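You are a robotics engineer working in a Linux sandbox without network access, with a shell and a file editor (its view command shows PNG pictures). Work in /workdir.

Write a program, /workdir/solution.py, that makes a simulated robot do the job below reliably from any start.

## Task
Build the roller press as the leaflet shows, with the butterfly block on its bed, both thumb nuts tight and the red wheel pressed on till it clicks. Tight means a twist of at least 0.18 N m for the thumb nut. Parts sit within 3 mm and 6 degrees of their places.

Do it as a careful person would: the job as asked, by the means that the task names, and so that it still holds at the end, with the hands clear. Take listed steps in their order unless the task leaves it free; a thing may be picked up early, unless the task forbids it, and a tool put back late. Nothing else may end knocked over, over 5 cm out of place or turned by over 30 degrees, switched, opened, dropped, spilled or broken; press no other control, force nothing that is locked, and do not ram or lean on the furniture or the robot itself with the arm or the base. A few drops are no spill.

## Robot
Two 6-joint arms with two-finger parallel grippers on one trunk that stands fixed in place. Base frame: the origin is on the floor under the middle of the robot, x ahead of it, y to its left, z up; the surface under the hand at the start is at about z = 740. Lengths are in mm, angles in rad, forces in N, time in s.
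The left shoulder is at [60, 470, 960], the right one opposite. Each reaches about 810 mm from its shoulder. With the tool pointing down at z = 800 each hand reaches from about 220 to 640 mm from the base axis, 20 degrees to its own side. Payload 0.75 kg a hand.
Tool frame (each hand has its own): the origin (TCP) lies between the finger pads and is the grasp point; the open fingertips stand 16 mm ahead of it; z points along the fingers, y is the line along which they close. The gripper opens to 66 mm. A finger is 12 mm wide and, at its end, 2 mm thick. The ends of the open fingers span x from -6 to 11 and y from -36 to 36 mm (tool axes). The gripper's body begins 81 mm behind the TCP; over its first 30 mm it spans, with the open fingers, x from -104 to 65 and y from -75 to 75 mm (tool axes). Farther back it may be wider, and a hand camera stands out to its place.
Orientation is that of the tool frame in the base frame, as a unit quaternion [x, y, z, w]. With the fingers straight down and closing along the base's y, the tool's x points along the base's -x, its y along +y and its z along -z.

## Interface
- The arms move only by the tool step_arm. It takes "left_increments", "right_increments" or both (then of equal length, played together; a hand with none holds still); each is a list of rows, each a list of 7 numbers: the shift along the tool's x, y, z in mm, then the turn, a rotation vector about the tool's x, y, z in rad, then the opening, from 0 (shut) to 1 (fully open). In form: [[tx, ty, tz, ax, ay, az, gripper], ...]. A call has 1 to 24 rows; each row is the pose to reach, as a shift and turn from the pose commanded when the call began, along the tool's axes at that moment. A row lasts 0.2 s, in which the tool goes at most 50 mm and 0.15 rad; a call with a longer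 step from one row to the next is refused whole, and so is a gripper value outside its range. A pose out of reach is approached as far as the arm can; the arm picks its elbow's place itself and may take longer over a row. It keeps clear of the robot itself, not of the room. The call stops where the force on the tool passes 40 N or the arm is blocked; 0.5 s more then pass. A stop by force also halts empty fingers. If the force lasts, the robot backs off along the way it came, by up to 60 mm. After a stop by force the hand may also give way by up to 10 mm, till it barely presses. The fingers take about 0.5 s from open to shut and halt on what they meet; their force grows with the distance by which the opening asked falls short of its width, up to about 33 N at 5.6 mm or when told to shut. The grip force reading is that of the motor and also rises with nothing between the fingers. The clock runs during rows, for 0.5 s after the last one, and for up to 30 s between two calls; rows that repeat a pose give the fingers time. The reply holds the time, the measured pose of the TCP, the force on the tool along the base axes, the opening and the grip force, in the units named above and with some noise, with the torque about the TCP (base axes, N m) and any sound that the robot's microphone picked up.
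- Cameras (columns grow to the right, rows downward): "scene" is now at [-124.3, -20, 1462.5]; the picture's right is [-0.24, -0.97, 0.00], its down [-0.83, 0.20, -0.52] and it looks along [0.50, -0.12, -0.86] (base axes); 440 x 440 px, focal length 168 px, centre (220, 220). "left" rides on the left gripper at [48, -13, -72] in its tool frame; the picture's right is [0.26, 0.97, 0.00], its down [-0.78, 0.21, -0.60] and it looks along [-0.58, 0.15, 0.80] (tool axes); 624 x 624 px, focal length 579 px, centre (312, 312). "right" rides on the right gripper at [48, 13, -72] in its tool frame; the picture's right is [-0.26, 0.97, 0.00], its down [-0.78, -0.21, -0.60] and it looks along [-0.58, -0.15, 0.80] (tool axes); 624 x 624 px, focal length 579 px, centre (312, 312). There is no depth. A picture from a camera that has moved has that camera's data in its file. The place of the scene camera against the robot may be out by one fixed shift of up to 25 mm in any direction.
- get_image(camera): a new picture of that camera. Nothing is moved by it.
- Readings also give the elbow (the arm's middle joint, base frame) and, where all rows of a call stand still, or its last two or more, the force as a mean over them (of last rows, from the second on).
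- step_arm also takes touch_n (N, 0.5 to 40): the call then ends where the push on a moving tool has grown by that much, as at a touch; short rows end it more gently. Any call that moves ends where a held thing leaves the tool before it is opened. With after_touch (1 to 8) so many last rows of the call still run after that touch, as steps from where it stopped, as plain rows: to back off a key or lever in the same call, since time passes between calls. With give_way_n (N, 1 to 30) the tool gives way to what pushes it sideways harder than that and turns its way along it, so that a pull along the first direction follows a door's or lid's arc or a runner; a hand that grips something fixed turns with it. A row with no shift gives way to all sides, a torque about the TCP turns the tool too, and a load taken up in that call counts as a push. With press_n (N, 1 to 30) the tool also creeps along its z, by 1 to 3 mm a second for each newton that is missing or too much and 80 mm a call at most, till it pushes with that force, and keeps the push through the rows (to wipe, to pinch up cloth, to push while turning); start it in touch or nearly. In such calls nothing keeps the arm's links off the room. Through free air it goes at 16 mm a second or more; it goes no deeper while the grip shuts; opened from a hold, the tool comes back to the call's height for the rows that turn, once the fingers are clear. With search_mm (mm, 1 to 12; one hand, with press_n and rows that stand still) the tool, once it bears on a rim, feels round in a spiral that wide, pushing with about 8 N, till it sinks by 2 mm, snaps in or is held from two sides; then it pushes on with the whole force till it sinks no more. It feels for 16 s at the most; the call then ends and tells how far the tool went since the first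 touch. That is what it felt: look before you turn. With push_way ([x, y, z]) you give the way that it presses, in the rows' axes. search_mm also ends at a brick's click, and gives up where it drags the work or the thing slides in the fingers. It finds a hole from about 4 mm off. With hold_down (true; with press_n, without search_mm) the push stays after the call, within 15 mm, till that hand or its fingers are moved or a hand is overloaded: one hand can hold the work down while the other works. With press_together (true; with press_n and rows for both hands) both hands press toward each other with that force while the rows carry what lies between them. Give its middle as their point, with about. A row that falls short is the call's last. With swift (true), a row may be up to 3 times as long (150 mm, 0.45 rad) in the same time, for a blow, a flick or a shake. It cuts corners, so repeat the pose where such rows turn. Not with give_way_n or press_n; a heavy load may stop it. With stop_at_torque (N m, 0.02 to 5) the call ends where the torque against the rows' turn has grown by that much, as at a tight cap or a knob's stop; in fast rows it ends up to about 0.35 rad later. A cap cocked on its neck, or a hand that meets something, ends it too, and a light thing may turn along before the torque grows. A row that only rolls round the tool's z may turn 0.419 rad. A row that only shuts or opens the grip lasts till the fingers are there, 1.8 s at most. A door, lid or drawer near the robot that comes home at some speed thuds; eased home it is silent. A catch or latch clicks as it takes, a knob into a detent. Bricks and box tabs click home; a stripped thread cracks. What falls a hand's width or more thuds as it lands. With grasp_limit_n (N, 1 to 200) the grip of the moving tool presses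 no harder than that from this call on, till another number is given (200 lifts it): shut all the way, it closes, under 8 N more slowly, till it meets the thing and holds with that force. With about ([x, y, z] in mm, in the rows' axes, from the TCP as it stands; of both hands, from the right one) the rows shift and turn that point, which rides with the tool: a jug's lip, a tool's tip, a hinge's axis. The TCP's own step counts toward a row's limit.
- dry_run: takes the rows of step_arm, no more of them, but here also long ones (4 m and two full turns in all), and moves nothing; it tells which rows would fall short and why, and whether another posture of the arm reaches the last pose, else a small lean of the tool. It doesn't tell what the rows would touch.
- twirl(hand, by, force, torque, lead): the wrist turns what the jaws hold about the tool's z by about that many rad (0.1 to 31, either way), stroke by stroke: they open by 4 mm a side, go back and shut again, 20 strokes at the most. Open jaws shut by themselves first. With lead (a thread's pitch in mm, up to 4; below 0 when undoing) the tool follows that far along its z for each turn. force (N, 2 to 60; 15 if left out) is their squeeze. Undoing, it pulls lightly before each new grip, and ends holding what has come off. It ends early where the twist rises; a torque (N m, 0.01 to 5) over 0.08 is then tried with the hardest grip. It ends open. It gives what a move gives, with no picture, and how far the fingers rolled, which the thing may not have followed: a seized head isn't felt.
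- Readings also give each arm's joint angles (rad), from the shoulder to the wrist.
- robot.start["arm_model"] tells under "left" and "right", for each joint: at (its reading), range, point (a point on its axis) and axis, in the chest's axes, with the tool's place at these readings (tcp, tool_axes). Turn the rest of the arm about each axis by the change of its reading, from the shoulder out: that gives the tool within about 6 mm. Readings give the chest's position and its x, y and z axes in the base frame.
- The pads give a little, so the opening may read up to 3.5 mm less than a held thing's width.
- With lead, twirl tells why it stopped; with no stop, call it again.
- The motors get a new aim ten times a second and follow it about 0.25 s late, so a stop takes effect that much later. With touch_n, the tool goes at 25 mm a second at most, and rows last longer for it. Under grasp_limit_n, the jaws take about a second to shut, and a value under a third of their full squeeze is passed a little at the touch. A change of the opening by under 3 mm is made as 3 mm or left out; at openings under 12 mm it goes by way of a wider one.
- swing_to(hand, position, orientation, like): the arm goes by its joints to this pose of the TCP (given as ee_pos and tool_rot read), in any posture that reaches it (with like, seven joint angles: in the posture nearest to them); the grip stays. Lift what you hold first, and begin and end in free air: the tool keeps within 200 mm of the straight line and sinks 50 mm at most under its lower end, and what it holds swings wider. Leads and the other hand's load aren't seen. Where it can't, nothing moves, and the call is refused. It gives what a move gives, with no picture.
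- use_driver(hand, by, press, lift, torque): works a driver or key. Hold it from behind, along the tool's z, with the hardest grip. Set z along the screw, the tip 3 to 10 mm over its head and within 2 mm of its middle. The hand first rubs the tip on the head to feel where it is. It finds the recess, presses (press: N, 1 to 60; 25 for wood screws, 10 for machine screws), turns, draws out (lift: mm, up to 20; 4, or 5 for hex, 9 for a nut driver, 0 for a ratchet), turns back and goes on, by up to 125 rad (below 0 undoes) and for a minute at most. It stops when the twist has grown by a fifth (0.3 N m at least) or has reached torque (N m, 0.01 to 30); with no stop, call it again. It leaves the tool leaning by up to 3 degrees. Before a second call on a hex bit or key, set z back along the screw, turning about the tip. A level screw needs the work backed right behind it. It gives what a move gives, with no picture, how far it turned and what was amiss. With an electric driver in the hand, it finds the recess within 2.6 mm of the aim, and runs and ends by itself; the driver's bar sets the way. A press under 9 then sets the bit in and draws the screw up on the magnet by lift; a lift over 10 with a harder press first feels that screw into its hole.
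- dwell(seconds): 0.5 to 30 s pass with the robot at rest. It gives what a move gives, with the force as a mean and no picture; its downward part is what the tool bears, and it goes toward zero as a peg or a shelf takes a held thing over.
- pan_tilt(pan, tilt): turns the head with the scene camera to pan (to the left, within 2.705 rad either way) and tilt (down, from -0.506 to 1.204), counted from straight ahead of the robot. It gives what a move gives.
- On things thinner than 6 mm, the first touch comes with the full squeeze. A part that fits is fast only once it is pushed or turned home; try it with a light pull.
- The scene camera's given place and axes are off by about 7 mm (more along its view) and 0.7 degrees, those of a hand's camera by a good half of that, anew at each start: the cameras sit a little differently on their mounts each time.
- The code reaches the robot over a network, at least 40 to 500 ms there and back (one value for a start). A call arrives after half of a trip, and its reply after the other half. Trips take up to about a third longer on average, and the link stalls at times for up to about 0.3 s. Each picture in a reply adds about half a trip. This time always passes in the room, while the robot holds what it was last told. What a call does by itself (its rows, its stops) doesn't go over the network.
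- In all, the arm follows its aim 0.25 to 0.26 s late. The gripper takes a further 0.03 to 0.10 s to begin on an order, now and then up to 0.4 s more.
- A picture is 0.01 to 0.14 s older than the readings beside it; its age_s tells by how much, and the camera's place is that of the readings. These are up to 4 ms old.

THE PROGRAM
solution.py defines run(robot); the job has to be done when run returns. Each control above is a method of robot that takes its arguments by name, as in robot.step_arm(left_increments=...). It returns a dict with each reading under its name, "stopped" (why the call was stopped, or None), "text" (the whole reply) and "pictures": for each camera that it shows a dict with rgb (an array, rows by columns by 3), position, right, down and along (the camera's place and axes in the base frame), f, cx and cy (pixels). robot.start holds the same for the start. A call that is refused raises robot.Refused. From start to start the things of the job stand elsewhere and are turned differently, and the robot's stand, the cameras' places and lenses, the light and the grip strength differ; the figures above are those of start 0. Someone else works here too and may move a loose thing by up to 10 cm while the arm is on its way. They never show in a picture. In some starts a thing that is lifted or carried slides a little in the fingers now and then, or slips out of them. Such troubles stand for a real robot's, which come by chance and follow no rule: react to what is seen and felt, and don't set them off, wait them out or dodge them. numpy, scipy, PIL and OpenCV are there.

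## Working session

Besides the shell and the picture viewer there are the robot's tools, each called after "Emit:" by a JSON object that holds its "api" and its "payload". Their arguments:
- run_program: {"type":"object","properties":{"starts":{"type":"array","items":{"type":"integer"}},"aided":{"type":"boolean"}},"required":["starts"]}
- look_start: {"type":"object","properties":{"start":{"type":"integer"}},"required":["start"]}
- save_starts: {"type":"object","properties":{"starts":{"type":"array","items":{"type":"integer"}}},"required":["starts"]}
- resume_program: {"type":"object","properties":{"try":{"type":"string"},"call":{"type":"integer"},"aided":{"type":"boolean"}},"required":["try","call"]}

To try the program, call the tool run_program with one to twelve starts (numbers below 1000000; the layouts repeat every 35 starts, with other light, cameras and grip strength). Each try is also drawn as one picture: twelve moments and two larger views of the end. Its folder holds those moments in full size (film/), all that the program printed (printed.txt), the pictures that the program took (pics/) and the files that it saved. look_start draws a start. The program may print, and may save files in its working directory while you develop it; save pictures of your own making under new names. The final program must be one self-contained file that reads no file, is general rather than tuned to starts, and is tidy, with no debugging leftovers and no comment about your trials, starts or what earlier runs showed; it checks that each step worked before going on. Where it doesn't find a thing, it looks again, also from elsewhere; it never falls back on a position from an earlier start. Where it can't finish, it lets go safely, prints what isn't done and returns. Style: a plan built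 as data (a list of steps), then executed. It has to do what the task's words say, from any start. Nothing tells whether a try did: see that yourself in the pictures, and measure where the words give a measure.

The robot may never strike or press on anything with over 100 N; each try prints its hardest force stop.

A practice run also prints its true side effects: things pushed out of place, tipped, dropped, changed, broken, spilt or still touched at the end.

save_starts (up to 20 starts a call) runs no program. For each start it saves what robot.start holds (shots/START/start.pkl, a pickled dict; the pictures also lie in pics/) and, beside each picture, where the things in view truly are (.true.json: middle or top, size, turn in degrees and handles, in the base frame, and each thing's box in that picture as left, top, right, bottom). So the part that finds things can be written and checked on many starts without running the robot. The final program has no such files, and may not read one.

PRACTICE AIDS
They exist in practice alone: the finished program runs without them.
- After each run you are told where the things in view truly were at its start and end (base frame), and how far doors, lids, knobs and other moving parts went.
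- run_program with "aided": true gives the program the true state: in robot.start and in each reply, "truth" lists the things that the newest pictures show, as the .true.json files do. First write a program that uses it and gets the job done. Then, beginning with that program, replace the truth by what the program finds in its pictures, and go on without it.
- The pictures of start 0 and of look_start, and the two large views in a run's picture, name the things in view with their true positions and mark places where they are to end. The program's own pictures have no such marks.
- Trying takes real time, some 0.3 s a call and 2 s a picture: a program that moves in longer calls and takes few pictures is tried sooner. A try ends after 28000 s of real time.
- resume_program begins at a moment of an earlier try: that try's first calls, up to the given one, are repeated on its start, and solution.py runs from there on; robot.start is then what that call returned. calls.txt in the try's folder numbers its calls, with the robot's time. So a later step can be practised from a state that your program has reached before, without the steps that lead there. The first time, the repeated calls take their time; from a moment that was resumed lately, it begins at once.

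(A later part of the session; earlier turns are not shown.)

Emit:
{"api": "run_program", "payload": {"starts": [0,1,2,3,4,5,6,7,8,9,10,11], "aided": true}}

```text
start 0: the program ran to its end; ended at 637 s after 359 calls; force stops 0; side effects: none; picture: runs/026_start0/film.png
truly, at the start (base frame, mm): press base middle [552.0, -66.0, 805.0], turned 179.0 degrees; slotted cheek middle [602.0, 270.0, 796.0], turned -90.0 degrees; brass bearing middle [381.0, 167.0, 756.0], turned 28.0 degrees; pressure block middle [418.0, -221.0, 753.0], turned 50.0 degrees; bed rest middle [627.0, 110.0, 777.0], turned -90.0 degrees; slotted cheek middle [602.0, 205.0, 796.0], turned -90.0 degrees; brass bearing middle [360.0, 295.0, 756.0], turned 41.0 degrees; pressure block middle [428.0, -298.0, 759.0], turned 178.0 degrees; bed rest middle [572.0, 110.0, 777.0], turned -90.0 degrees; drive roller middle [507.0, 202.0, 761.0], turned 180.0 degrees; top roller middle [447.0, 220.0, 761.0], turned -179.0 degrees; press bed middle [579.0, -260.0, 756.0], turned 67.0 degrees; butterfly printing block middle [605.0, -573.0, 747.0], turned 88.0 degrees; press bridge middle [547.0, -382.0, 758.0], turned 0.0 degrees; thumb nut middle [463.0, -249.0, 752.0], turned 6.0 degrees; thumb nut middle [409.0, -492.0, 753.0], turned -149.0 degrees
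truly, at the end (base frame, mm): press base middle [362.0, -61.0, 805.0], turned -106.0 degrees; slotted cheek middle [602.0, 270.0, 796.0], turned -90.0 degrees; brass bearing middle [381.0, 167.0, 756.0], turned 28.0 degrees; pressure block middle [418.0, -221.0, 753.0], turned 50.0 degrees; bed rest middle [395.0, 235.0, 752.0], turned -3.0 degrees; slotted cheek middle [602.0, 205.0, 796.0], turned -90.0 degrees; brass bearing middle [360.0, 295.0, 756.0], turned 41.0 degrees; pressure block middle [428.0, -298.0, 759.0], turned 178.0 degrees; bed rest middle [411.0, -75.0, 781.0], turned -106.0 degrees; drive roller middle [507.0, 202.0, 761.0], turned 0.0 degrees; top roller middle [393.0, -63.0, 777.0], turned 164.0 degrees; press bed middle [581.0, -189.0, 746.0], turned 77.0 degrees; butterfly printing block middle [605.0, -573.0, 747.0], turned 88.0 degrees; press bridge middle [547.0, -382.0, 758.0], turned 0.0 degrees; thumb nut middle [463.0, -249.0, 752.0], turned 6.0 degrees; thumb nut middle [409.0, -492.0, 753.0], turned -149.0 degrees
Trying again: the bed rest has slid in the fingers
Trying again: no way to grip the bed rest
Trying again: no spot for the bed rest
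Trying again: no spot for the bed rest
Trying again: the bed is not where it was
Trying again: the bed is not where it was
Trying again: no spot for the bed rest
Trying again: no spot for the bed rest
Trying again: the top roller is not in its place
Trying again: no top roller is to be seen
done [5] of [5, 6, 7, 8, 9]

start 1: the program ran to its end; ended at 1155 s after 471 calls; force stops 0; side effects: none; picture: runs/026_start1/film.png
truly, at the start (base frame, mm): press base middle [412.0, -84.0, 805.0], turned 110.0 degrees; slotted cheek middle [502.0, 270.0, 796.0], turned -90.0 degrees; brass bearing middle [281.0, 256.0, 756.0], turned -54.0 degrees; pressure block middle [435.0, -220.0, 753.0], turned -168.0 degrees; bed rest middle [527.0, 110.0, 777.0], turned -90.0 degrees; slotted cheek middle [502.0, 205.0, 796.0], turned -90.0 degrees; brass bearing middle [307.0, 314.0, 754.0], turned -137.0 degrees; pressure block middle [316.0, -364.0, 759.0], turned -62.0 degrees; bed rest middle [472.0, 110.0, 777.0], turned -90.0 degrees; drive roller middle [407.0, 202.0, 761.0], turned 180.0 degrees; top roller middle [347.0, 220.0, 761.0], turned -179.0 degrees; press bed middle [447.0, -295.0, 759.0], turned -90.0 degrees; butterfly printing block middle [709.0, -435.0, 747.0], turned 161.0 degrees; press bridge middle [447.0, -382.0, 758.0], turned 0.0 degrees; thumb nut middle [311.0, -316.0, 753.0], turned -121.0 degrees; thumb nut middle [303.0, -443.0, 753.0], turned -87.0 degrees
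truly, at the end (base frame, mm): press base middle [322.0, -76.0, 805.0], turned 76.0 degrees; slotted cheek middle [311.0, -122.0, 800.0], turned 76.0 degrees; brass bearing middle [281.0, 256.0, 756.0], turned -54.0 degrees; pressure block middle [435.0, -220.0, 753.0], turned -168.0 degrees; bed rest middle [527.0, 110.0, 777.0], turned -90.0 degrees; slotted cheek middle [333.0, -30.0, 800.0], turned -104.0 degrees; brass bearing middle [307.0, 314.0, 754.0], turned -137.0 degrees; pressure block middle [316.0, -364.0, 759.0], turned -62.0 degrees; bed rest middle [472.0, 110.0, 777.0], turned -90.0 degrees; drive roller middle [407.0, 202.0, 761.0], turned 179.0 degrees; top roller middle [347.0, 220.0, 761.0], turned -180.0 degrees; press bed middle [447.0, -295.0, 759.0], turned -90.0 degrees; butterfly printing block middle [709.0, -435.0, 747.0], turned 161.0 degrees; press bridge middle [321.0, -76.0, 855.0], turned 76.0 degrees; thumb nut middle [323.0, -6.0, 869.0], turned -20.0 degrees; thumb nut middle [512.0, -124.0, 747.0], turned 29.0 degrees
Trying again: the cheek lies otherwise than it seemed
Trying again: the thumb nut does not sit right
Trying again: the thumb nut is not in its place
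Trying again: the thumb nut is not in its place
Trying again: a pose is out of reach
done [0, 1, 12] of [0, 1, 12, 13, 14]

start 2: the program ran to its end; ended at 1003 s after 483 calls; force stops 2, the hardest at 44 N; side effects: none; picture: runs/026_start2/film.png
truly, at the start (base frame, mm): press base middle [449.0, 3.0, 805.0], turned 178.0 degrees; slotted cheek middle [552.0, 320.0, 796.0], turned -90.0 degrees; brass bearing middle [304.0, 205.0, 756.0], turned -54.0 degrees; pressure block middle [480.0, -463.0, 756.0], turned -170.0 degrees; bed rest middle [577.0, 160.0, 777.0], turned -90.0 degrees; slotted cheek middle [552.0, 255.0, 796.0], turned -90.0 degrees; brass bearing middle [316.0, 364.0, 754.0], turned 124.0 degrees; pressure block middle [386.0, -341.0, 759.0], turned -15.0 degrees; bed rest middle [522.0, 160.0, 777.0], turned -90.0 degrees; drive roller middle [457.0, 252.0, 761.0], turned 179.0 degrees; top roller middle [397.0, 270.0, 761.0], turned -179.0 degrees; press bed middle [500.0, -198.0, 754.0], turned -145.0 degrees; butterfly printing block middle [735.0, -359.0, 747.0], turned -25.0 degrees; press bridge middle [497.0, -332.0, 758.0], turned 0.0 degrees; thumb nut middle [341.0, -194.0, 751.0], turned -150.0 degrees; thumb nut middle [399.0, -460.0, 752.0], turned -97.0 degrees
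truly, at the end (base frame, mm): press base middle [326.0, -47.0, 805.0], turned 68.0 degrees; slotted cheek middle [309.0, -91.0, 800.0], turned 68.0 degrees; pressure block middle [480.0, -463.0, 756.0], turned -170.0 degrees; bed rest middle [577.0, 160.0, 777.0], turned -90.0 degrees; slotted cheek middle [344.0, -4.0, 800.0], turned -112.0 degrees; pressure block middle [386.0, -341.0, 759.0], turned -15.0 degrees; bed rest middle [522.0, 160.0, 777.0], turned -90.0 degrees; drive roller middle [333.0, -31.0, 790.0], turned -22.0 degrees; top roller middle [397.0, 270.0, 761.0], turned 0.0 degrees; press bed middle [489.0, -211.0, 755.0], turned -124.0 degrees; butterfly printing block middle [735.0, -359.0, 747.0], turned -25.0 degrees; press bridge middle [497.0, -332.0, 758.0], turned 0.0 degrees; thumb nut middle [341.0, -194.0, 751.0], turned -150.0 degrees; thumb nut middle [399.0, -460.0, 752.0], turned -97.0 degrees; hand wheel middle [340.0, 206.0, 771.0], turned -91.0 degrees; fittings board middle [452.0, -330.0, 746.0], turned -90.0 degrees
Trying again: the drive roller does not sit right
Trying again: stopped in row 5 (right hand): the force on the tool passed its limit at 44 N (the readings are from after the stop); the commanded pose is now the measured one
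Trying again: stopped in row 5 (right hand): the force on the tool passed its limit at 42 N (the readings are from after the stop); the commanded pose is now the measured one
done [0, 1, 2, 3, 4] of [0, 1, 2, 3, 4, 15]

start 3: the program ran to its end; ended at 823 s after 402 calls; force stops 0; side effects: none; picture: runs/026_start3/film.png
truly, at the start (base frame, mm): press base middle [404.0, -48.0, 805.0], turned 131.0 degrees; slotted cheek middle [522.0, 317.0, 796.0], turned -100.0 degrees; brass bearing middle [321.0, 355.0, 756.0], turned -66.0 degrees; pressure block middle [298.0, -236.0, 759.0], turned -81.0 degrees; bed rest middle [518.0, 155.0, 777.0], turned -100.0 degrees; slotted cheek middle [511.0, 253.0, 796.0], turned -100.0 degrees; brass bearing middle [319.0, 126.0, 754.0], turned -80.0 degrees; pressure block middle [297.0, -468.0, 756.0], turned 115.0 degrees; bed rest middle [464.0, 165.0, 777.0], turned -100.0 degrees; drive roller middle [417.0, 267.0, 761.0], turned 169.0 degrees; top roller middle [361.0, 295.0, 761.0], turned 170.0 degrees; press bed middle [399.0, -513.0, 750.0], turned -141.0 degrees; butterfly printing block middle [513.0, -461.0, 752.0], turned -130.0 degrees; press bridge middle [447.0, -332.0, 758.0], turned 0.0 degrees; thumb nut middle [329.0, -386.0, 753.0], turned -72.0 degrees; thumb nut middle [330.0, -325.0, 753.0], turned 128.0 degrees
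truly, at the end (base frame, mm): press base middle [306.0, -21.0, 805.0], turned 106.0 degrees; slotted cheek middle [319.0, -66.0, 800.0], turned 106.0 degrees; brass bearing middle [321.0, 355.0, 756.0], turned -66.0 degrees; pressure block middle [319.0, -66.0, 835.0], turned 106.0 degrees; bed rest middle [355.0, -7.0, 781.0], turned -74.0 degrees; slotted cheek middle [293.0, 24.0, 800.0], turned 106.0 degrees; brass bearing middle [319.0, 126.0, 754.0], turned -81.0 degrees; pressure block middle [294.0, 24.0, 835.0], turned -74.0 degrees; bed rest middle [258.0, -35.0, 781.0], turned -74.0 degrees; drive roller middle [417.0, 267.0, 761.0], turned -9.0 degrees; top roller middle [307.0, -23.0, 828.0], turned 16.0 degrees; press bed middle [307.0, -21.0, 811.0], turned 106.0 degrees; butterfly printing block middle [513.0, -461.0, 752.0], turned -130.0 degrees; press bridge middle [447.0, -332.0, 758.0], turned 0.0 degrees; thumb nut middle [329.0, -386.0, 753.0], turned -72.0 degrees; thumb nut middle [330.0, -325.0, 753.0], turned 128.0 degrees
done [5, 6, 7, 0, 1, 9, 10, 11] of [5, 6, 7, 0, 1, 9, 10, 11]

start 4: the program ran to its end; ended at 580 s after 342 calls; force stops 0; side effects: none; picture: runs/026_start4/film.png
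truly, at the start (base frame, mm): press base middle [501.0, -48.0, 805.0], turned -39.0 degrees; slotted cheek middle [552.0, 320.0, 796.0], turned -90.0 degrees; brass bearing middle [293.0, 137.0, 754.0], turned 45.0 degrees; pressure block middle [395.0, -321.0, 759.0], turned 106.0 degrees; bed rest middle [577.0, 160.0, 777.0], turned -90.0 degrees; slotted cheek middle [552.0, 255.0, 796.0], turned -90.0 degrees; brass bearing middle [345.0, 322.0, 756.0], turned -60.0 degrees; pressure block middle [368.0, -435.0, 759.0], turned 84.0 degrees; bed rest middle [522.0, 160.0, 777.0], turned -90.0 degrees; drive roller middle [457.0, 252.0, 761.0], turned 179.0 degrees; top roller middle [397.0, 270.0, 761.0], turned -179.0 degrees; press bed middle [528.0, -240.0, 759.0], turned -95.0 degrees; butterfly printing block middle [557.0, -448.0, 753.0], turned -98.0 degrees; press bridge middle [521.0, -326.0, 758.0], turned -5.0 degrees; thumb nut middle [436.0, -453.0, 751.0], turned -75.0 degrees; hand wheel middle [392.0, 146.0, 771.0], turned 167.0 degrees
truly, at the end (base frame, mm): press base middle [324.0, -28.0, 805.0], turned -83.0 degrees; slotted cheek middle [552.0, 320.0, 796.0], turned -90.0 degrees; brass bearing middle [293.0, 137.0, 754.0], turned 45.0 degrees; pressure block middle [395.0, -321.0, 759.0], turned 106.0 degrees; bed rest middle [275.0, -34.0, 781.0], turned -83.0 degrees; slotted cheek middle [552.0, 255.0, 796.0], turned -90.0 degrees; brass bearing middle [345.0, 322.0, 756.0], turned -60.0 degrees; pressure block middle [368.0, -435.0, 759.0], turned 84.0 degrees; bed rest middle [374.0, -22.0, 781.0], turned -83.0 degrees; drive roller middle [457.0, 252.0, 761.0], turned 179.0 degrees; top roller middle [325.0, -29.0, 828.0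], turned -175.0 degrees; press bed middle [323.0, -28.0, 811.0], turned -83.0 degrees; butterfly printing block middle [268.0, -34.0, 820.0], turned -83.0 degrees; press bridge middle [521.0, -326.0, 758.0], turned -5.0 degrees; thumb nut middle [436.0, -453.0, 751.0], turned -75.0 degrees; thumb nut middle [359.0, -379.0, 753.0], turned 37.0 degrees
done [5, 6, 7, 8, 9] of [5, 6, 7, 8, 9]

start 5: the program ran to its end; ended at 937 s after 365 calls; force stops 0; side effects: none; picture: runs/026_start5/film.png
truly, at the start (base frame, mm): press base middle [535.0, -116.0, 805.0], turned -16.0 degrees; slotted cheek middle [552.0, 270.0, 796.0], turned -90.0 degrees; brass bearing middle [458.0, 65.0, 756.0], turned 129.0 degrees; pressure block middle [366.0, -301.0, 759.0], turned 167.0 degrees; bed rest middle [577.0, 110.0, 777.0], turned -90.0 degrees; slotted cheek middle [552.0, 205.0, 796.0], turned -90.0 degrees; brass bearing middle [291.0, 183.0, 753.0], turned -19.0 degrees; pressure block middle [350.0, -226.0, 753.0], turned 15.0 degrees; bed rest middle [522.0, 110.0, 777.0], turned -90.0 degrees; drive roller middle [457.0, 202.0, 761.0], turned 179.0 degrees; top roller middle [397.0, 220.0, 761.0], turned -180.0 degrees; press bed middle [497.0, -295.0, 759.0], turned -90.0 degrees; butterfly printing block middle [710.0, -426.0, 747.0], turned -133.0 degrees; press bridge middle [497.0, -382.0, 758.0], turned 0.0 degrees; thumb nut middle [362.0, -482.0, 753.0], turned 4.0 degrees; thumb nut middle [437.0, -479.0, 753.0], turned 13.0 degrees
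truly, at the end (base frame, mm): press base middle [320.0, -65.0, 805.0], turned -88.0 degrees; slotted cheek middle [322.0, -112.0, 800.0], turned 93.0 degrees; brass bearing middle [458.0, 65.0, 756.0], turned 128.0 degrees; pressure block middle [366.0, -301.0, 759.0], turned 167.0 degrees; bed rest middle [577.0, 110.0, 777.0], turned -90.0 degrees; slotted cheek middle [318.0, -18.0, 800.0], turned -88.0 degrees; brass bearing middle [291.0, 183.0, 753.0], turned -19.0 degrees; pressure block middle [350.0, -226.0, 753.0], turned 15.0 degrees; bed rest middle [522.0, 110.0, 777.0], turned -90.0 degrees; drive roller middle [457.0, 202.0, 761.0], turned 178.0 degrees; top roller middle [397.0, 220.0, 761.0], turned 180.0 degrees; press bed middle [497.0, -295.0, 759.0], turned -90.0 degrees; butterfly printing block middle [710.0, -426.0, 747.0], turned -133.0 degrees; press bridge middle [321.0, -64.0, 855.0], turned -88.0 degrees; thumb nut middle [362.0, -482.0, 753.0], turned 4.0 degrees; thumb nut middle [339.0, -132.0, 872.0], turned 100.0 degrees
Trying again: it found no way there; nothing moved
Trying again: the thumb nut does not sit right
Trying again: the thumb nut does not sit right
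Trying again: the thumb nut is not where it was
Trying again: a pose is out of reach
done [0, 1, 12] of [0, 1, 12, 13, 14]

start 6: the program ran to its end; ended at 833 s after 478 calls; force stops 2, the hardest at 44 N; side effects: none; picture: runs/026_start6/film.png
truly, at the start (base frame, mm): press base middle [500.0, -8.0, 805.0], turned 178.0 degrees; slotted cheek middle [557.0, 329.0, 796.0], turned -94.0 degrees; brass bearing middle [345.0, 243.0, 756.0], turned 166.0 degrees; pressure block middle [421.0, -530.0, 753.0], turned -105.0 degrees; bed rest middle [570.0, 167.0, 777.0], turned -94.0 degrees; slotted cheek middle [552.0, 264.0, 796.0], turned -94.0 degrees; brass bearing middle [397.0, 132.0, 756.0], turned -98.0 degrees; pressure block middle [388.0, -170.0, 753.0], turned -160.0 degrees; bed rest middle [515.0, 171.0, 777.0], turned -94.0 degrees; drive roller middle [457.0, 268.0, 761.0], turned 175.0 degrees; top roller middle [399.0, 291.0, 761.0], turned 176.0 degrees; press bed middle [497.0, -245.0, 759.0], turned -90.0 degrees; butterfly printing block middle [647.0, -431.0, 747.0], turned -112.0 degrees; press bridge middle [497.0, -332.0, 758.0], turned 0.0 degrees; thumb nut middle [369.0, -446.0, 753.0], turned -20.0 degrees; thumb nut middle [437.0, -175.0, 747.0], turned -83.0 degrees
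truly, at the end (base frame, mm): press base middle [324.0, -58.0, 805.0], turned 75.0 degrees; slotted cheek middle [313.0, -103.0, 800.0], turned 75.0 degrees; pressure block middle [421.0, -530.0, 753.0], turned -105.0 degrees; bed rest middle [569.0, 167.0, 777.0], turned -94.0 degrees; slotted cheek middle [336.0, -12.0, 800.0], turned -105.0 degrees; pressure block middle [388.0, -170.0, 753.0], turned -160.0 degrees; bed rest middle [514.0, 172.0, 777.0], turned -94.0 degrees; drive roller middle [328.0, -43.0, 790.0], turned -15.0 degrees; top roller middle [398.0, 291.0, 761.0], turned 176.0 degrees; press bed middle [497.0, -245.0, 759.0], turned -90.0 degrees; butterfly printing block middle [647.0, -431.0, 747.0], turned -112.0 degrees; press bridge middle [497.0, -332.0, 758.0], turned 0.0 degrees; thumb nut middle [369.0, -446.0, 753.0], turned -20.0 degrees; thumb nut middle [437.0, -175.0, 747.0], turned -83.0 degrees; hand wheel middle [281.0, 101.0, 765.0], turned -90.0 degrees; fittings board middle [452.0, -330.0, 746.0], turned -90.0 degrees
Trying again: the base is not between the fingers
Trying again: stopped in row 4 (right hand): the force on the tool passed its limit at 44 N (the readings are from after the stop); the commanded pose is now the measured one
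Trying again: stopped in row 4 (right hand): the force on the tool passed its limit at 43 N (the readings are from after the stop); the commanded pose is now the measured one
done [0, 1, 2, 3, 4] of [0, 1, 2, 3, 4, 15]

start 7: the program ran to its end; ended at 813 s after 424 calls; force stops 0; side effects: none; picture: runs/026_start7/film.png
truly, at the start (base frame, mm): press base middle [503.0, -46.0, 805.0], turned -166.0 degrees; slotted cheek middle [545.0, 333.0, 796.0], turned -89.0 degrees; brass bearing middle [323.0, 104.0, 754.0], turned -65.0 degrees; pressure block middle [367.0, -419.0, 759.0], turned -145.0 degrees; bed rest middle [573.0, 173.0, 777.0], turned -89.0 degrees; slotted cheek middle [546.0, 268.0, 796.0], turned -89.0 degrees; brass bearing middle [454.0, 117.0, 756.0], turned -57.0 degrees; pressure block middle [380.0, -190.0, 750.0], turned 121.0 degrees; bed rest middle [518.0, 172.0, 777.0], turned -89.0 degrees; drive roller middle [451.0, 263.0, 761.0], turned 180.0 degrees; top roller middle [391.0, 280.0, 761.0], turned -179.0 degrees; press bed middle [497.0, -245.0, 759.0], turned -90.0 degrees; butterfly printing block middle [586.0, -436.0, 753.0], turned -61.0 degrees; press bridge middle [497.0, -332.0, 758.0], turned 0.0 degrees; thumb nut middle [496.0, -170.0, 747.0], turned -73.0 degrees; thumb nut middle [445.0, -509.0, 747.0], turned -175.0 degrees
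truly, at the end (base frame, mm): press base middle [305.0, -39.0, 805.0], turned 83.0 degrees; slotted cheek middle [300.0, -87.0, 800.0], turned 83.0 degrees; brass bearing middle [324.0, 104.0, 753.0], turned -65.0 degrees; pressure block middle [310.0, 8.0, 835.0], turned -97.0 degrees; bed rest middle [355.0, -45.0, 781.0], turned -97.0 degrees; slotted cheek middle [310.0, 8.0, 800.0], turned -97.0 degrees; brass bearing middle [454.0, 117.0, 756.0], turned -58.0 degrees; pressure block middle [380.0, -190.0, 750.0], turned 121.0 degrees; bed rest middle [256.0, -34.0, 781.0], turned -97.0 degrees; drive roller middle [451.0, 263.0, 761.0], turned 2.0 degrees; top roller middle [303.0, -46.0, 828.0], turned -7.0 degrees; press bed middle [307.0, -40.0, 811.0], turned 83.0 degrees; butterfly printing block middle [586.0, -436.0, 753.0], turned -61.0 degrees; press bridge middle [497.0, -332.0, 758.0], turned 0.0 degrees; thumb nut middle [496.0, -170.0, 747.0], turned -73.0 degrees; thumb nut middle [445.0, -509.0, 747.0], turned -175.0 degrees
Trying again: the pressure block does not sit right
Trying again: no way to grip the pressure block
Trying again: no way to grip the pressure block
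Trying again: no way to grip the pressure block
done [5, 6, 7, 0, 1, 9] of [5, 6, 7, 0, 1, 9, 10, 11]

start 8: the program ran to its end; ended at 989 s after 566 calls; force stops 0; side effects: none; picture: runs/026_start8/film.png
truly, at the start (base frame, mm): press base middle [531.0, -43.0, 805.0], turned 157.0 degrees; slotted cheek middle [639.0, 348.0, 796.0], turned -86.0 degrees; brass bearing middle [491.0, 203.0, 756.0], turned 96.0 degrees; pressure block middle [456.0, -514.0, 753.0], turned -109.0 degrees; bed rest middle [675.0, 190.0, 777.0], turned -86.0 degrees; slotted cheek middle [643.0, 283.0, 796.0], turned -86.0 degrees; brass bearing middle [394.0, 133.0, 754.0], turned -108.0 degrees; pressure block middle [577.0, -182.0, 753.0], turned 48.0 degrees; bed rest middle [620.0, 186.0, 777.0], turned -86.0 degrees; drive roller middle [549.0, 273.0, 761.0], turned -177.0 degrees; top roller middle [488.0, 287.0, 761.0], turned -175.0 degrees; press bed middle [597.0, -245.0, 759.0], turned -90.0 degrees; butterfly printing block middle [665.0, -463.0, 752.0], turned 162.0 degrees; press bridge middle [597.0, -332.0, 758.0], turned 0.0 degrees; thumb nut middle [592.0, -449.0, 753.0], turned 22.0 degrees; hand wheel middle [491.0, 162.0, 771.0], turned 170.0 degrees
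truly, at the end (base frame, mm): press base middle [404.0, -67.0, 805.0], turned 154.0 degrees; slotted cheek middle [639.0, 348.0, 796.0], turned -86.0 degrees; brass bearing middle [491.0, 201.0, 756.0], turned 92.0 degrees; pressure block middle [456.0, -514.0, 753.0], turned -109.0 degrees; bed rest middle [486.0, 235.0, 774.0], turned 176.0 degrees; slotted cheek middle [643.0, 283.0, 796.0], turned -86.0 degrees; brass bearing middle [394.0, 133.0, 754.0], turned -108.0 degrees; pressure block middle [577.0, -182.0, 753.0], turned 48.0 degrees; bed rest middle [382.0, -113.0, 781.0], turned -26.0 degrees; drive roller middle [549.0, 273.0, 761.0], turned -177.0 degrees; top roller middle [488.0, 286.0, 761.0], turned 174.0 degrees; press bed middle [431.0, -13.0, 768.0], turned 154.0 degrees; butterfly printing block middle [665.0, -463.0, 752.0], turned 162.0 degrees; press bridge middle [597.0, -332.0, 758.0], turned 0.0 degrees; hand wheel middle [491.0, 163.0, 771.0], turned 170.0 degrees; fittings board middle [552.0, -330.0, 746.0], turned -90.0 degrees
Trying again: a pose is out of reach
Trying again: the bed rest has slid in the fingers
Trying again: no spot for the bed rest
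Trying again: no spot for the bed rest
Trying again: the bed does not go in
Trying again: the bed is not in its place
Trying again: no spot for the bed rest
Trying again: no spot for the bed rest
Trying again: the top roller is not where it was
Trying again: no top roller is to be seen
Trying again: no spot for the bed rest
Trying again: no spot for the bed rest
Trying again: no spot for the bed rest
Trying again: no spot for the bed rest
done [5] of [5, 6, 7, 8, 9]

start 9: the program ran to its end; ended at 1347 s after 460 calls; force stops 0; side effects: none; picture: runs/026_start9/film.png
truly, at the start (base frame, mm): press base middle [503.0, -36.0, 805.0], turned 147.0 degrees; slotted cheek middle [552.0, 320.0, 796.0], turned -90.0 degrees; brass bearing middle [312.0, 338.0, 756.0], turned -133.0 degrees; pressure block middle [510.0, -525.0, 753.0], turned -171.0 degrees; bed rest middle [577.0, 160.0, 777.0], turned -90.0 degrees; slotted cheek middle [552.0, 255.0, 796.0], turned -90.0 degrees; brass bearing middle [480.0, 125.0, 756.0], turned -104.0 degrees; pressure block middle [449.0, -512.0, 753.0], turned -114.0 degrees; bed rest middle [522.0, 160.0, 777.0], turned -90.0 degrees; drive roller middle [457.0, 252.0, 761.0], turned 179.0 degrees; top roller middle [397.0, 270.0, 761.0], turned -179.0 degrees; press bed middle [495.0, -219.0, 759.0], turned -99.0 degrees; butterfly printing block middle [594.0, -396.0, 752.0], turned -24.0 degrees; press bridge middle [480.0, -323.0, 758.0], turned 0.0 degrees; thumb nut middle [404.0, -405.0, 753.0], turned 8.0 degrees; thumb nut middle [479.0, -420.0, 753.0], turned -120.0 degrees
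truly, at the end (base frame, mm): press base middle [318.0, -29.0, 805.0], turned 91.0 degrees; slotted cheek middle [317.0, 17.0, 800.0], turned 92.0 degrees; brass bearing middle [312.0, 338.0, 756.0], turned -133.0 degrees; pressure block middle [510.0, -525.0, 753.0], turned -171.0 degrees; bed rest middle [577.0, 160.0, 777.0], turned -90.0 degrees; slotted cheek middle [319.0, -76.0, 800.0], turned -88.0 degrees; pressure block middle [449.0, -512.0, 753.0], turned -114.0 degrees; bed rest middle [522.0, 160.0, 777.0], turned -90.0 degrees; drive roller middle [457.0, 252.0, 761.0], turned 178.0 degrees; top roller middle [397.0, 270.0, 761.0], turned -180.0 degrees; press bed middle [495.0, -219.0, 759.0], turned -99.0 degrees; butterfly printing block middle [594.0, -396.0, 752.0], turned -24.0 degrees; press bridge middle [318.0, -29.0, 855.0], turned 91.0 degrees; thumb nut middle [336.0, -97.0, 867.0], turned 62.0 degrees; thumb nut middle [300.0, 38.0, 872.0], turned -85.0 degrees; hand wheel middle [392.0, 146.0, 771.0], turned 150.0 degrees
Trying again: the arm fell short of its pose
Trying again: the thumb nut does not sit right
Trying again: the thumb nut does not sit right
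Trying again: the thumb nut does not sit right
Trying again: the thumb nut does not sit right
done [0, 1, 12] of [0, 1, 12, 13, 14]

start 10: the program ran to its end; ended at 974 s after 548 calls; force stops 0; side effects: press wheel on the floor; picture: runs/026_start10/film.png
truly, at the start (base frame, mm): press base middle [403.0, -17.0, 805.0], turned -178.0 degrees; slotted cheek middle [557.0, 322.0, 796.0], turned -92.0 degrees; brass bearing middle [296.0, 261.0, 754.0], turned -123.0 degrees; pressure block middle [344.0, -397.0, 759.0], turned 143.0 degrees; bed rest middle [576.0, 161.0, 777.0], turned -92.0 degrees; slotted cheek middle [554.0, 257.0, 796.0], turned -92.0 degrees; brass bearing middle [330.0, 160.0, 756.0], turned 96.0 degrees; pressure block middle [497.0, -410.0, 759.0], turned 109.0 degrees; bed rest middle [521.0, 163.0, 777.0], turned -92.0 degrees; drive roller middle [459.0, 257.0, 761.0], turned 177.0 degrees; top roller middle [400.0, 277.0, 761.0], turned 178.0 degrees; press bed middle [466.0, -196.0, 755.0], turned 167.0 degrees; butterfly printing block middle [659.0, -364.0, 747.0], turned 58.0 degrees; press bridge middle [497.0, -332.0, 758.0], turned 0.0 degrees; thumb nut middle [440.0, -430.0, 753.0], turned 82.0 degrees; hand wheel middle [391.0, 153.0, 771.0], turned 164.0 degrees
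truly, at the end (base frame, mm): press base middle [325.0, -52.0, 805.0], turned 88.0 degrees; slotted cheek middle [331.0, -97.0, 804.0], turned 88.0 degrees; pressure block middle [344.0, -397.0, 759.0], turned 143.0 degrees; bed rest middle [576.0, 161.0, 777.0], turned -92.0 degrees; slotted cheek middle [326.0, -5.0, 800.0], turned -92.0 degrees; pressure block middle [497.0, -410.0, 759.0], turned 109.0 degrees; bed rest middle [521.0, 163.0, 777.0], turned -92.0 degrees; drive roller middle [356.0, -35.0, 777.0], turned 130.0 degrees; top roller middle [400.0, 277.0, 761.0], turned 178.0 degrees; press bed middle [463.0, -212.0, 756.0], turned -177.0 degrees; butterfly printing block middle [659.0, -364.0, 747.0], turned 58.0 degrees; press bridge middle [497.0, -332.0, 758.0], turned 0.0 degrees; thumb nut middle [440.0, -430.0, 753.0], turned 82.0 degrees; thumb nut middle [342.0, -495.0, 747.0], turned 32.0 degrees; fittings board middle [452.0, -330.0, 746.0], turned -90.0 degrees; roller board middle [454.0, 235.0, 747.0], turned -92.0 degrees
Trying again: the drive roller does not sit right
Trying again: the wheel is not in its place
Trying again: no wheel is to be seen
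done [0, 1, 2, 3, 4] of [0, 1, 2, 3, 4, 15]

start 11: the program ran to its end; ended at 1008 s after 555 calls; force stops 0; side effects: none; picture: runs/026_start11/film.png
truly, at the start (base frame, mm): press base middle [465.0, -83.0, 805.0], turned 112.0 degrees; slotted cheek middle [559.0, 322.0, 796.0], turned -95.0 degrees; brass bearing middle [306.0, 353.0, 755.0], turned 133.0 degrees; pressure block middle [371.0, -242.0, 759.0], turned -31.0 degrees; bed rest middle [569.0, 161.0, 777.0], turned -95.0 degrees; slotted cheek middle [553.0, 258.0, 796.0], turned -95.0 degrees; brass bearing middle [318.0, 217.0, 756.0], turned -49.0 degrees; pressure block middle [440.0, -432.0, 759.0], turned 16.0 degrees; bed rest middle [514.0, 166.0, 777.0], turned -95.0 degrees; drive roller middle [458.0, 263.0, 761.0], turned 174.0 degrees; top roller middle [400.0, 287.0, 761.0], turned 175.0 degrees; press bed middle [497.0, -245.0, 759.0], turned -90.0 degrees; butterfly printing block middle [588.0, -395.0, 753.0], turned 7.0 degrees; press bridge middle [497.0, -332.0, 758.0], turned 0.0 degrees; thumb nut middle [370.0, -426.0, 753.0], turned -84.0 degrees; thumb nut middle [386.0, -326.0, 753.0], turned -171.0 degrees
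truly, at the end (base frame, mm): press base middle [303.0, -37.0, 805.0], turned 82.0 degrees; slotted cheek middle [296.0, -84.0, 800.0], turned 82.0 degrees; brass bearing middle [306.0, 353.0, 755.0], turned 133.0 degrees; slotted cheek middle [309.0, 9.0, 800.0], turned -98.0 degrees; brass bearing middle [318.0, 217.0, 756.0], turned -49.0 degrees; drive roller middle [458.0, 263.0, 761.0], turned 173.0 degrees; top roller middle [400.0, 287.0, 761.0], turned 175.0 degrees; press bed middle [305.0, -37.0, 811.0], turned 82.0 degrees; butterfly printing block middle [588.0, -395.0, 753.0], turned 7.0 degrees; press bridge middle [497.0, -332.0, 758.0], turned 0.0 degrees; thumb nut middle [370.0, -426.0, 753.0], turned -84.0 degrees; thumb nut middle [386.0, -326.0, 753.0], turned -171.0 degrees; hand wheel middle [383.0, 164.0, 771.0], turned 142.0 degrees; fittings board middle [452.0, -330.0, 746.0], turned -90.0 degrees; roller board middle [451.0, 242.0, 747.0], turned -95.0 degrees
Trying again: no way to grip the top roller
Trying again: no way to grip the top roller
Trying again: the pressure block is not in its place
Trying again: the pressure block does not sit right
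Trying again: the pressure block is not where it was
Trying again: no pressure block is to be seen
done [5, 6, 7, 0, 1] of [5, 6, 7, 0, 1, 9, 10, 11]
```

```bash
cd /workdir
grep -A28 "STEP 13" runs/026_start9/log.txt | tail -18 | cut -c1-420; echo; grep -h twirl runs/026_start9/log.txt | sed -n '4,22p' | cut -c1-400
```

```text
[322 751]   see r base e72 p100 s50 u0 | thumb e71 p95 s100 u1 off -0.1 0.6 5.9 -0.0 -0.7 -0.0
[323 751]   see l base e74 p94 s26 u2 | thumb e46 p95 s100 u5 off 0.3 0.3 5.7 0.7 -0.3 -0.0
[323 751]    pre-twirl 0.6 -1.3 22.4 179.9 0.3 -46.3 -1.1 0.6 1.4 0.1 1.2 1.3
[324 815] twirl {'hand': 'left', 'by': 12, 'lead': 1.25, 'torque': 0.3}  fingers rolled: 5.236|strokes: 7
[325 816]    twirled -2.2 -3.5 18.5 179.4 -1.0 -128.7 -1.1 0.6 1.4 0.1 1.2 2.8 58.9
[326 816]   SHOVED base 0.22->0.73
[326 816]   see r base e73 p100 s51 u1 | thumb e77 p98 s67 u4 off 0.6 -0.4 4.8 -1.2 -0.6 -0.0
[327 816]   see l base none | thumb e56 p97 s100 u7 off 0.4 -0.3 4.8 -0.8 0.1 -0.0
[327 816]    pre-twirl -5.5 -7.3 18.2 179.4 -0.9 -131.2 -1.1 0.6 1.4 0.1 1.2 2.8
[328 833] twirl {'hand': 'left', 'by': 12, 'lead': 1.25, 'torque': 0.3} STOP:the grip shut on nothing fingers rolled: 0.0|strokes: 0|stopped: the grip shut on nothing
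[329 834]    twirled -2.9 -20.3 20.6 178.9 -1.3 -97.8 -1.1 0.6 1.4 0.1 1.2 2.2 0.0
[330 834]   see r base e76 p100 s53 u1 | thumb e71 p95 s100 u5 off 0.1 -0.4 4.9 -0.3 0.2 -0.0
[331 834]   see l base e81 p99 s4 u7 | thumb none off -0.2 -0.1 5.1 -0.3 0.2 -0.0
[331 834]    pre-twirl -4.4 -20.1 20.9 178.9 -1.3 -98.0 -1.1 0.6 1.4 0.1 1.2 2.2
[332 837] twirl {'hand': 'left', 'by': 12, 'lead': 1.25, 'torque': 0.3} STOP:the jaws are shut, and hold nothing fingers rolled: 0.0|strokes: 0|stopped: the jaws are shut, and hold nothing
[333 838]    twirled -5.0 -20.7 22.5 178.9 -1.3 -98.0 -1.1 0.6 1.4 0.1 1.2 2.2 0.0
[334 838]   see r base e76 p100 s55 u0 | thumb e70 p94 s100 u4 off -0.4 0.3 5.3 -0.0 0.1 -0.0
[335 838]   see l base e83 p93 s4 u3 | thumb none off -0.4 0.3 5.4 -0.1 0.1 -0.0

[277 528]    pre-twirl -0.5 -0.1 26.9 -178.8 -0.3 -19.3 1.1 0.9 0.8 -0.0 1.5 3.1
[278 559] twirl {'hand': 'right', 'by': 12, 'lead': 1.25, 'torque': 0.3} STOP:the arm has no room for the strokes fingers rolled: 0.052|strokes: 3|stopped: the arm has no room for the strokes
[279 560]    twirled -1.6 0.3 22.8 -178.4 -0.7 -9.0 1.1 0.9 0.8 -0.0 1.4 2.9 25.1
[281 560]    pre-twirl -1.8 0.1 22.5 -178.4 -0.7 -9.1 1.1 0.9 0.8 -0.0 1.4 2.9
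[282 595] twirl {'hand': 'right', 'by': 12, 'lead': 1.25, 'torque': 0.3} STOP:the arm has no room for the strokes fingers rolled: 1.1|strokes: 4|stopped: the arm has no room for the strokes
[283 596]    twirled 0.1 -0.4 16.8 -176.9 -1.3 -20.4 1.1 0.9 0.9 0.0 1.4 3.1 24.3
[285 596]    pre-twirl 0.2 -0.5 16.8 -176.9 -1.3 -20.5 1.1 0.9 0.9 0.0 1.4 3.1
[286 622] twirl {'hand': 'right', 'by': 12, 'lead': 1.25, 'torque': 0.3} STOP:the arm has no room for the strokes fingers rolled: 0.052|strokes: 3|stopped: the arm has no room for the strokes
[287 623]    twirled 1.0 -1.2 17.3 -175.5 -2.3 -21.2 1.1 0.8 0.9 0.1 1.4 3.1 24.3
[289 623]    pre-twirl 1.0 -1.1 17.4 -175.5 -2.3 -21.3 1.1 0.8 0.9 0.1 1.4 3.1
[290 684] twirl {'hand': 'right', 'by': 12, 'lead': 1.25, 'torque': 0.3} STOP:the force on the tool changed by as much as was asked; the commanded pose is now the measured one stopped: the force on the tool changed by as much as was asked; the commanded pose is now the measured one|fingers rolled: 0.035|strokes: 2
[291 684]    twirled -1.6 -4.2 57.0 -175.8 -4.0 -9.0 1.1 0.8 0.8 0.1 1.5 2.8 66.1
[293 684]    pre-twirl -2.0 -4.4 57.0 -175.8 -4.0 -9.0 1.1 0.8 0.8 0.1 1.5 2.8
[294 690] twirl {'hand': 'right', 'by': 12, 'lead': 1.25, 'torque': 0.3} STOP:the jaws are shut, and hold nothing fingers rolled: 0.0|strokes: 0|stopped: the jaws are shut, and hold nothing
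[295 690]    twirled -2.7 -3.3 52.8 -175.5 -3.9 -9.1 1.1 0.8 0.8 0.1 1.5 2.8 0.0
[319 725]    pre-twirl -0.6 0.0 26.9 179.9 -0.6 180.0 -1.1 0.5 1.4 0.1 1.2 -2.6
[320 750] twirl {'hand': 'left', 'by': 6, 'lead': 1.25, 'torque': 0.3}  fingers rolled: 6.004|strokes: 3
[321 751]    twirled 1.1 -1.5 22.8 180.0 0.3 -46.3 -1.1 0.6 1.4 0.1 1.2 1.3 58.5
[323 751]    pre-twirl 0.6 -1.3 22.4 179.9 0.3 -46.3 -1.1 0.6 1.4 0.1 1.2 1.3
```

```bash
cd /workdir; for s in 1 5 9; do echo == $s; awk '/STEP 13/,0' runs/026_start$s/log.txt | grep -v "see l\|exam\|pre-twirl" | grep "twirl\|ENTER\|not in\|STEP\|TROUBLE\|see r" | sed "s/{'hand'.*'by': //; s/, 'lead.*0.3}//; s/|stopped.*//; s/base e.*| thumb//; s/; the commanded.*measured one//g; s/  */ /g" | cut -c1-120 | head -${N:-34}; done 2>&1 | head -75; tail -5 runs/026_start9/printed.txt | cut -c1-600
```

```text
== 1
[222 405] STEP 13 thumb nut
[227 414] see r thumb e59 p89 s100 u4 315.0 -316.8 746.4 -0.0 -1.0 -40.1
[232 420] see r thumb e52 p91 s91 u2 314.8 -317.9 768.8 0.4 -0.5 -130.1
[238 437] see r thumb e58 p92 s91 u1 off 1.1 0.4 25.3 0.5 -0.4 0.1
[243 446] see r e55 p93 s91 u1 off 1.3 -1.1 23.6 -0.1 -0.4 0.2
[246 449] see r e56 p94 s91 u1 off 0.1 -0.8 15.8 -0.3 -0.1 0.2
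[249 452] see r e55 p93 s91 u2 off 0.2 1.0 8.6 -0.8 0.2 0.2
[249 452] not in thumb nut
[252 458] see r e60 p96 s83 u10 off -0.2 0.5 7.7 5.2 3.0 0.7
[252 458] ENTERED thumb nut
[254 523] twirl 6 fingers rolled: 5.55|strokes: 7
[255 524] twirled 0.5 1.4 32.3 -179.2 0.9 2.1 1.1 0.7 1.0 0.0 1.4 2.7 58.3
[257 524] see r e45 p97 s100 u9 off -0.4 0.7 6.9 3.9 2.2 0.7
[258 555] twirl 12 STOP:the arm has no room for the strokes fingers rolled: 0.611|strokes: 3
[259 556] twirled 0.8 0.1 35.6 -179.6 0.8 -10.4 1.1 0.7 1.0 0.0 1.4 2.9 24.2
[261 556] see r e56 p96 s82 u16 off 0.0 0.4 6.3 1.6 0.4 0.6
[262 558] twirl 12 STOP:the grip shut on nothing fingers rolled: 0.0|strokes: 0
[263 559] twirled 0.3 1.3 37.6 -179.7 1.0 -10.3 1.1 0.7 1.0 0.0 1.5 2.9 0.0
[265 559] see r e60 p84 s57 u20 off -0.2 0.0 6.6 0.4 1.2 0.6
[266 562] twirl 12 STOP:the jaws are shut, and hold nothing fingers rolled: 0.0|strokes: 0
[267 563] twirled 2.0 2.1 37.7 -179.7 0.7 -10.2 1.1 0.7 1.0 0.0 1.4 2.9 0.0
[269 563] see r e60 p84 s54 u16 off -0.3 0.0 6.5 0.4 1.2 0.6
[270 566] twirl 12 STOP:the jaws are shut, and hold nothing fingers rolled: 0.0|strokes: 0
[271 566] twirled 2.1 4.1 37.8 -179.7 0.7 -10.0 1.1 0.7 1.0 0.0 1.4 2.9 0.0
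[273 566] see r e54 p88 s50 u8 off 0.2 0.2 6.5 0.9 0.2 0.6
[274 569] twirl 12 STOP:the jaws are shut, and hold nothing fingers rolled: 0.0|strokes: 0
[275 570] twirled 3.0 4.8 38.1 -179.6 0.6 -10.1 1.1 0.7 1.0 0.0 1.4 2.9 0.0
[277 570] see r e50 p85 s49 u6 off 0.1 -0.0 6.3 0.7 -0.1 0.6
[283 576] see r e65 p94 s100 u7 off 0.1 -0.0 6.8 0.1 0.5 0.6
[283 576] TROUBLE the thumb nut does not sit right
[285 579] STEP 13 thumb nut
[296 601] see r e75 p96 s32 u2 off 0.5 -0.9 7.1 -1.1 -1.6 0.4
[299 630] twirl 6 fingers rolled: 6.004|strokes: 4
[300 631] twirled 3.0 -0.2 19.2 179.7 -0.5 -46.0 -1.1 0.6 1.2 0.0 1.3 1.3 38.6
== 5
[238 404] STEP 13 thumb nut
[244 418] see r thumb e67 p87 s100 u5 438.7 -480.0 747.2 -0.1 -1.0 -39.8
[249 424] see r thumb e58 p93 s91 u1 438.9 -479.1 768.8 -0.0 1.4 -39.7
[253 436] see r thumb e54 p96 s91 u1 off 0.2 -0.8 22.7 0.5 -0.8 -0.0
[257 442] see r e53 p96 s91 u1 off -0.2 -1.3 20.1 0.4 -1.0 -0.0
[260 444] see r e50 p96 s91 u1 off 0.3 -0.5 16.1 -0.2 -0.1 0.2
[263 447] see r e51 p98 s92 u6 off 0.2 0.3 7.8 0.2 0.3 -0.1
[263 447] ENTERED thumb nut
[265 485] twirl 6 fingers rolled: 6.004|strokes: 3
[266 486] twirled 4.7 -0.1 30.5 -179.2 1.4 -172.2 0.9 0.4 1.6 -0.0 1.2 2.4 65.8
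[268 486] see r e58 p93 s100 u7 off -0.8 0.1 7.7 0.1 1.1 -0.1
[269 549] twirl 12 fingers rolled: 6.336|strokes: 6
[270 550] twirled -0.9 0.1 25.5 -179.3 1.2 168.2 0.9 0.4 1.6 -0.0 1.2 2.7 59.2
[272 550] see r e52 p98 s100 u6 off 0.0 -0.1 6.1 -0.8 -0.5 -0.1
[273 625] twirl 12 fingers rolled: 3.176|strokes: 4
[274 626] twirled -1.1 2.9 15.5 -179.0 0.9 146.1 0.9 0.4 1.6 0.0 1.1 3.1 65.8
[276 626] see r e54 p96 s100 u5 off -0.4 0.1 5.6 -0.5 0.3 -0.1
[277 709] twirl 12 fingers rolled: 1.047|strokes: 2
[278 710] twirled -3.6 6.6 16.1 -177.7 -0.2 163.6 0.9 0.4 1.6 0.0 1.1 2.7 65.6
[280 710] see r e56 p95 s100 u8 off -0.5 0.3 5.3 0.5 0.8 -0.1
[281 758] twirl 12 STOP:the grip shut on nothing fingers rolled: 0.0|strokes: 0
[282 758] twirled -6.0 2.0 15.2 -177.6 -1.8 -163.8 0.9 0.4 1.6 0.0 1.1 2.2 24.3
[284 758] see r e59 p98 s98 u4 off -0.3 0.4 5.3 -0.0 -0.0 -0.1
[285 761] twirl 12 STOP:the jaws are shut, and hold nothing fingers rolled: 0.0|strokes: 0
[286 762] twirled -5.7 -0.7 15.0 -177.6 -1.7 -167.4 0.9 0.4 1.6 0.0 1.1 2.2 23.5
[288 762] see r e55 p99 s94 u1 off -0.1 0.3 5.3 0.1 -0.8 -0.1
[294 768] see r e58 p96 s100 u2 off -0.4 -0.0 5.5 -0.2 0.1 -0.1
[294 768] TROUBLE the thumb nut does not sit right
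[296 771] STEP 13 thumb nut
[301 780] see r thumb e57 p96 s100 u4 off -0.5 0.0 5.7 0.1 -0.1 -0.1
[308 790] see r e54 p97 s89 u1 off -0.0 0.0 5.5 -0.1 -0.9 -0.4
[310 860] twirl 6 STOP:the grip shut on nothing fingers rolled: 0.628|strokes: 1
[311 861] twirled 26.5 8.3 10.5 -179.3 0.5 174.1 0.8 0.4 1.7 -0.0 1.1 2.5 0.0
[313 861] see r e49 p93 s100 u5 off -1.1 5.0 5.6 0.3 0.3 -0.5
== 9
[247 457] STEP 13 thumb nut
[252 466] see r thumb e51 p90 s100 u5 474.9 -423.9 746.9 -0.1 0.5 -180.0
[257 473] see r thumb e57 p91 s87 u2 473.3 -423.6 768.7 -0.9 0.5 -44.9
[262 486] see r thumb e58 p94 s87 u0 off 0.2 0.3 24.7 0.4 0.1 0.3
Trying again: the thumb nut does not sit right
Trying again: the thumb nut does not sit right
Trying again: the thumb nut does not sit right
Trying again: the thumb nut does not sit right
done [0, 1, 12] of [0, 1, 12, 13, 14]
```

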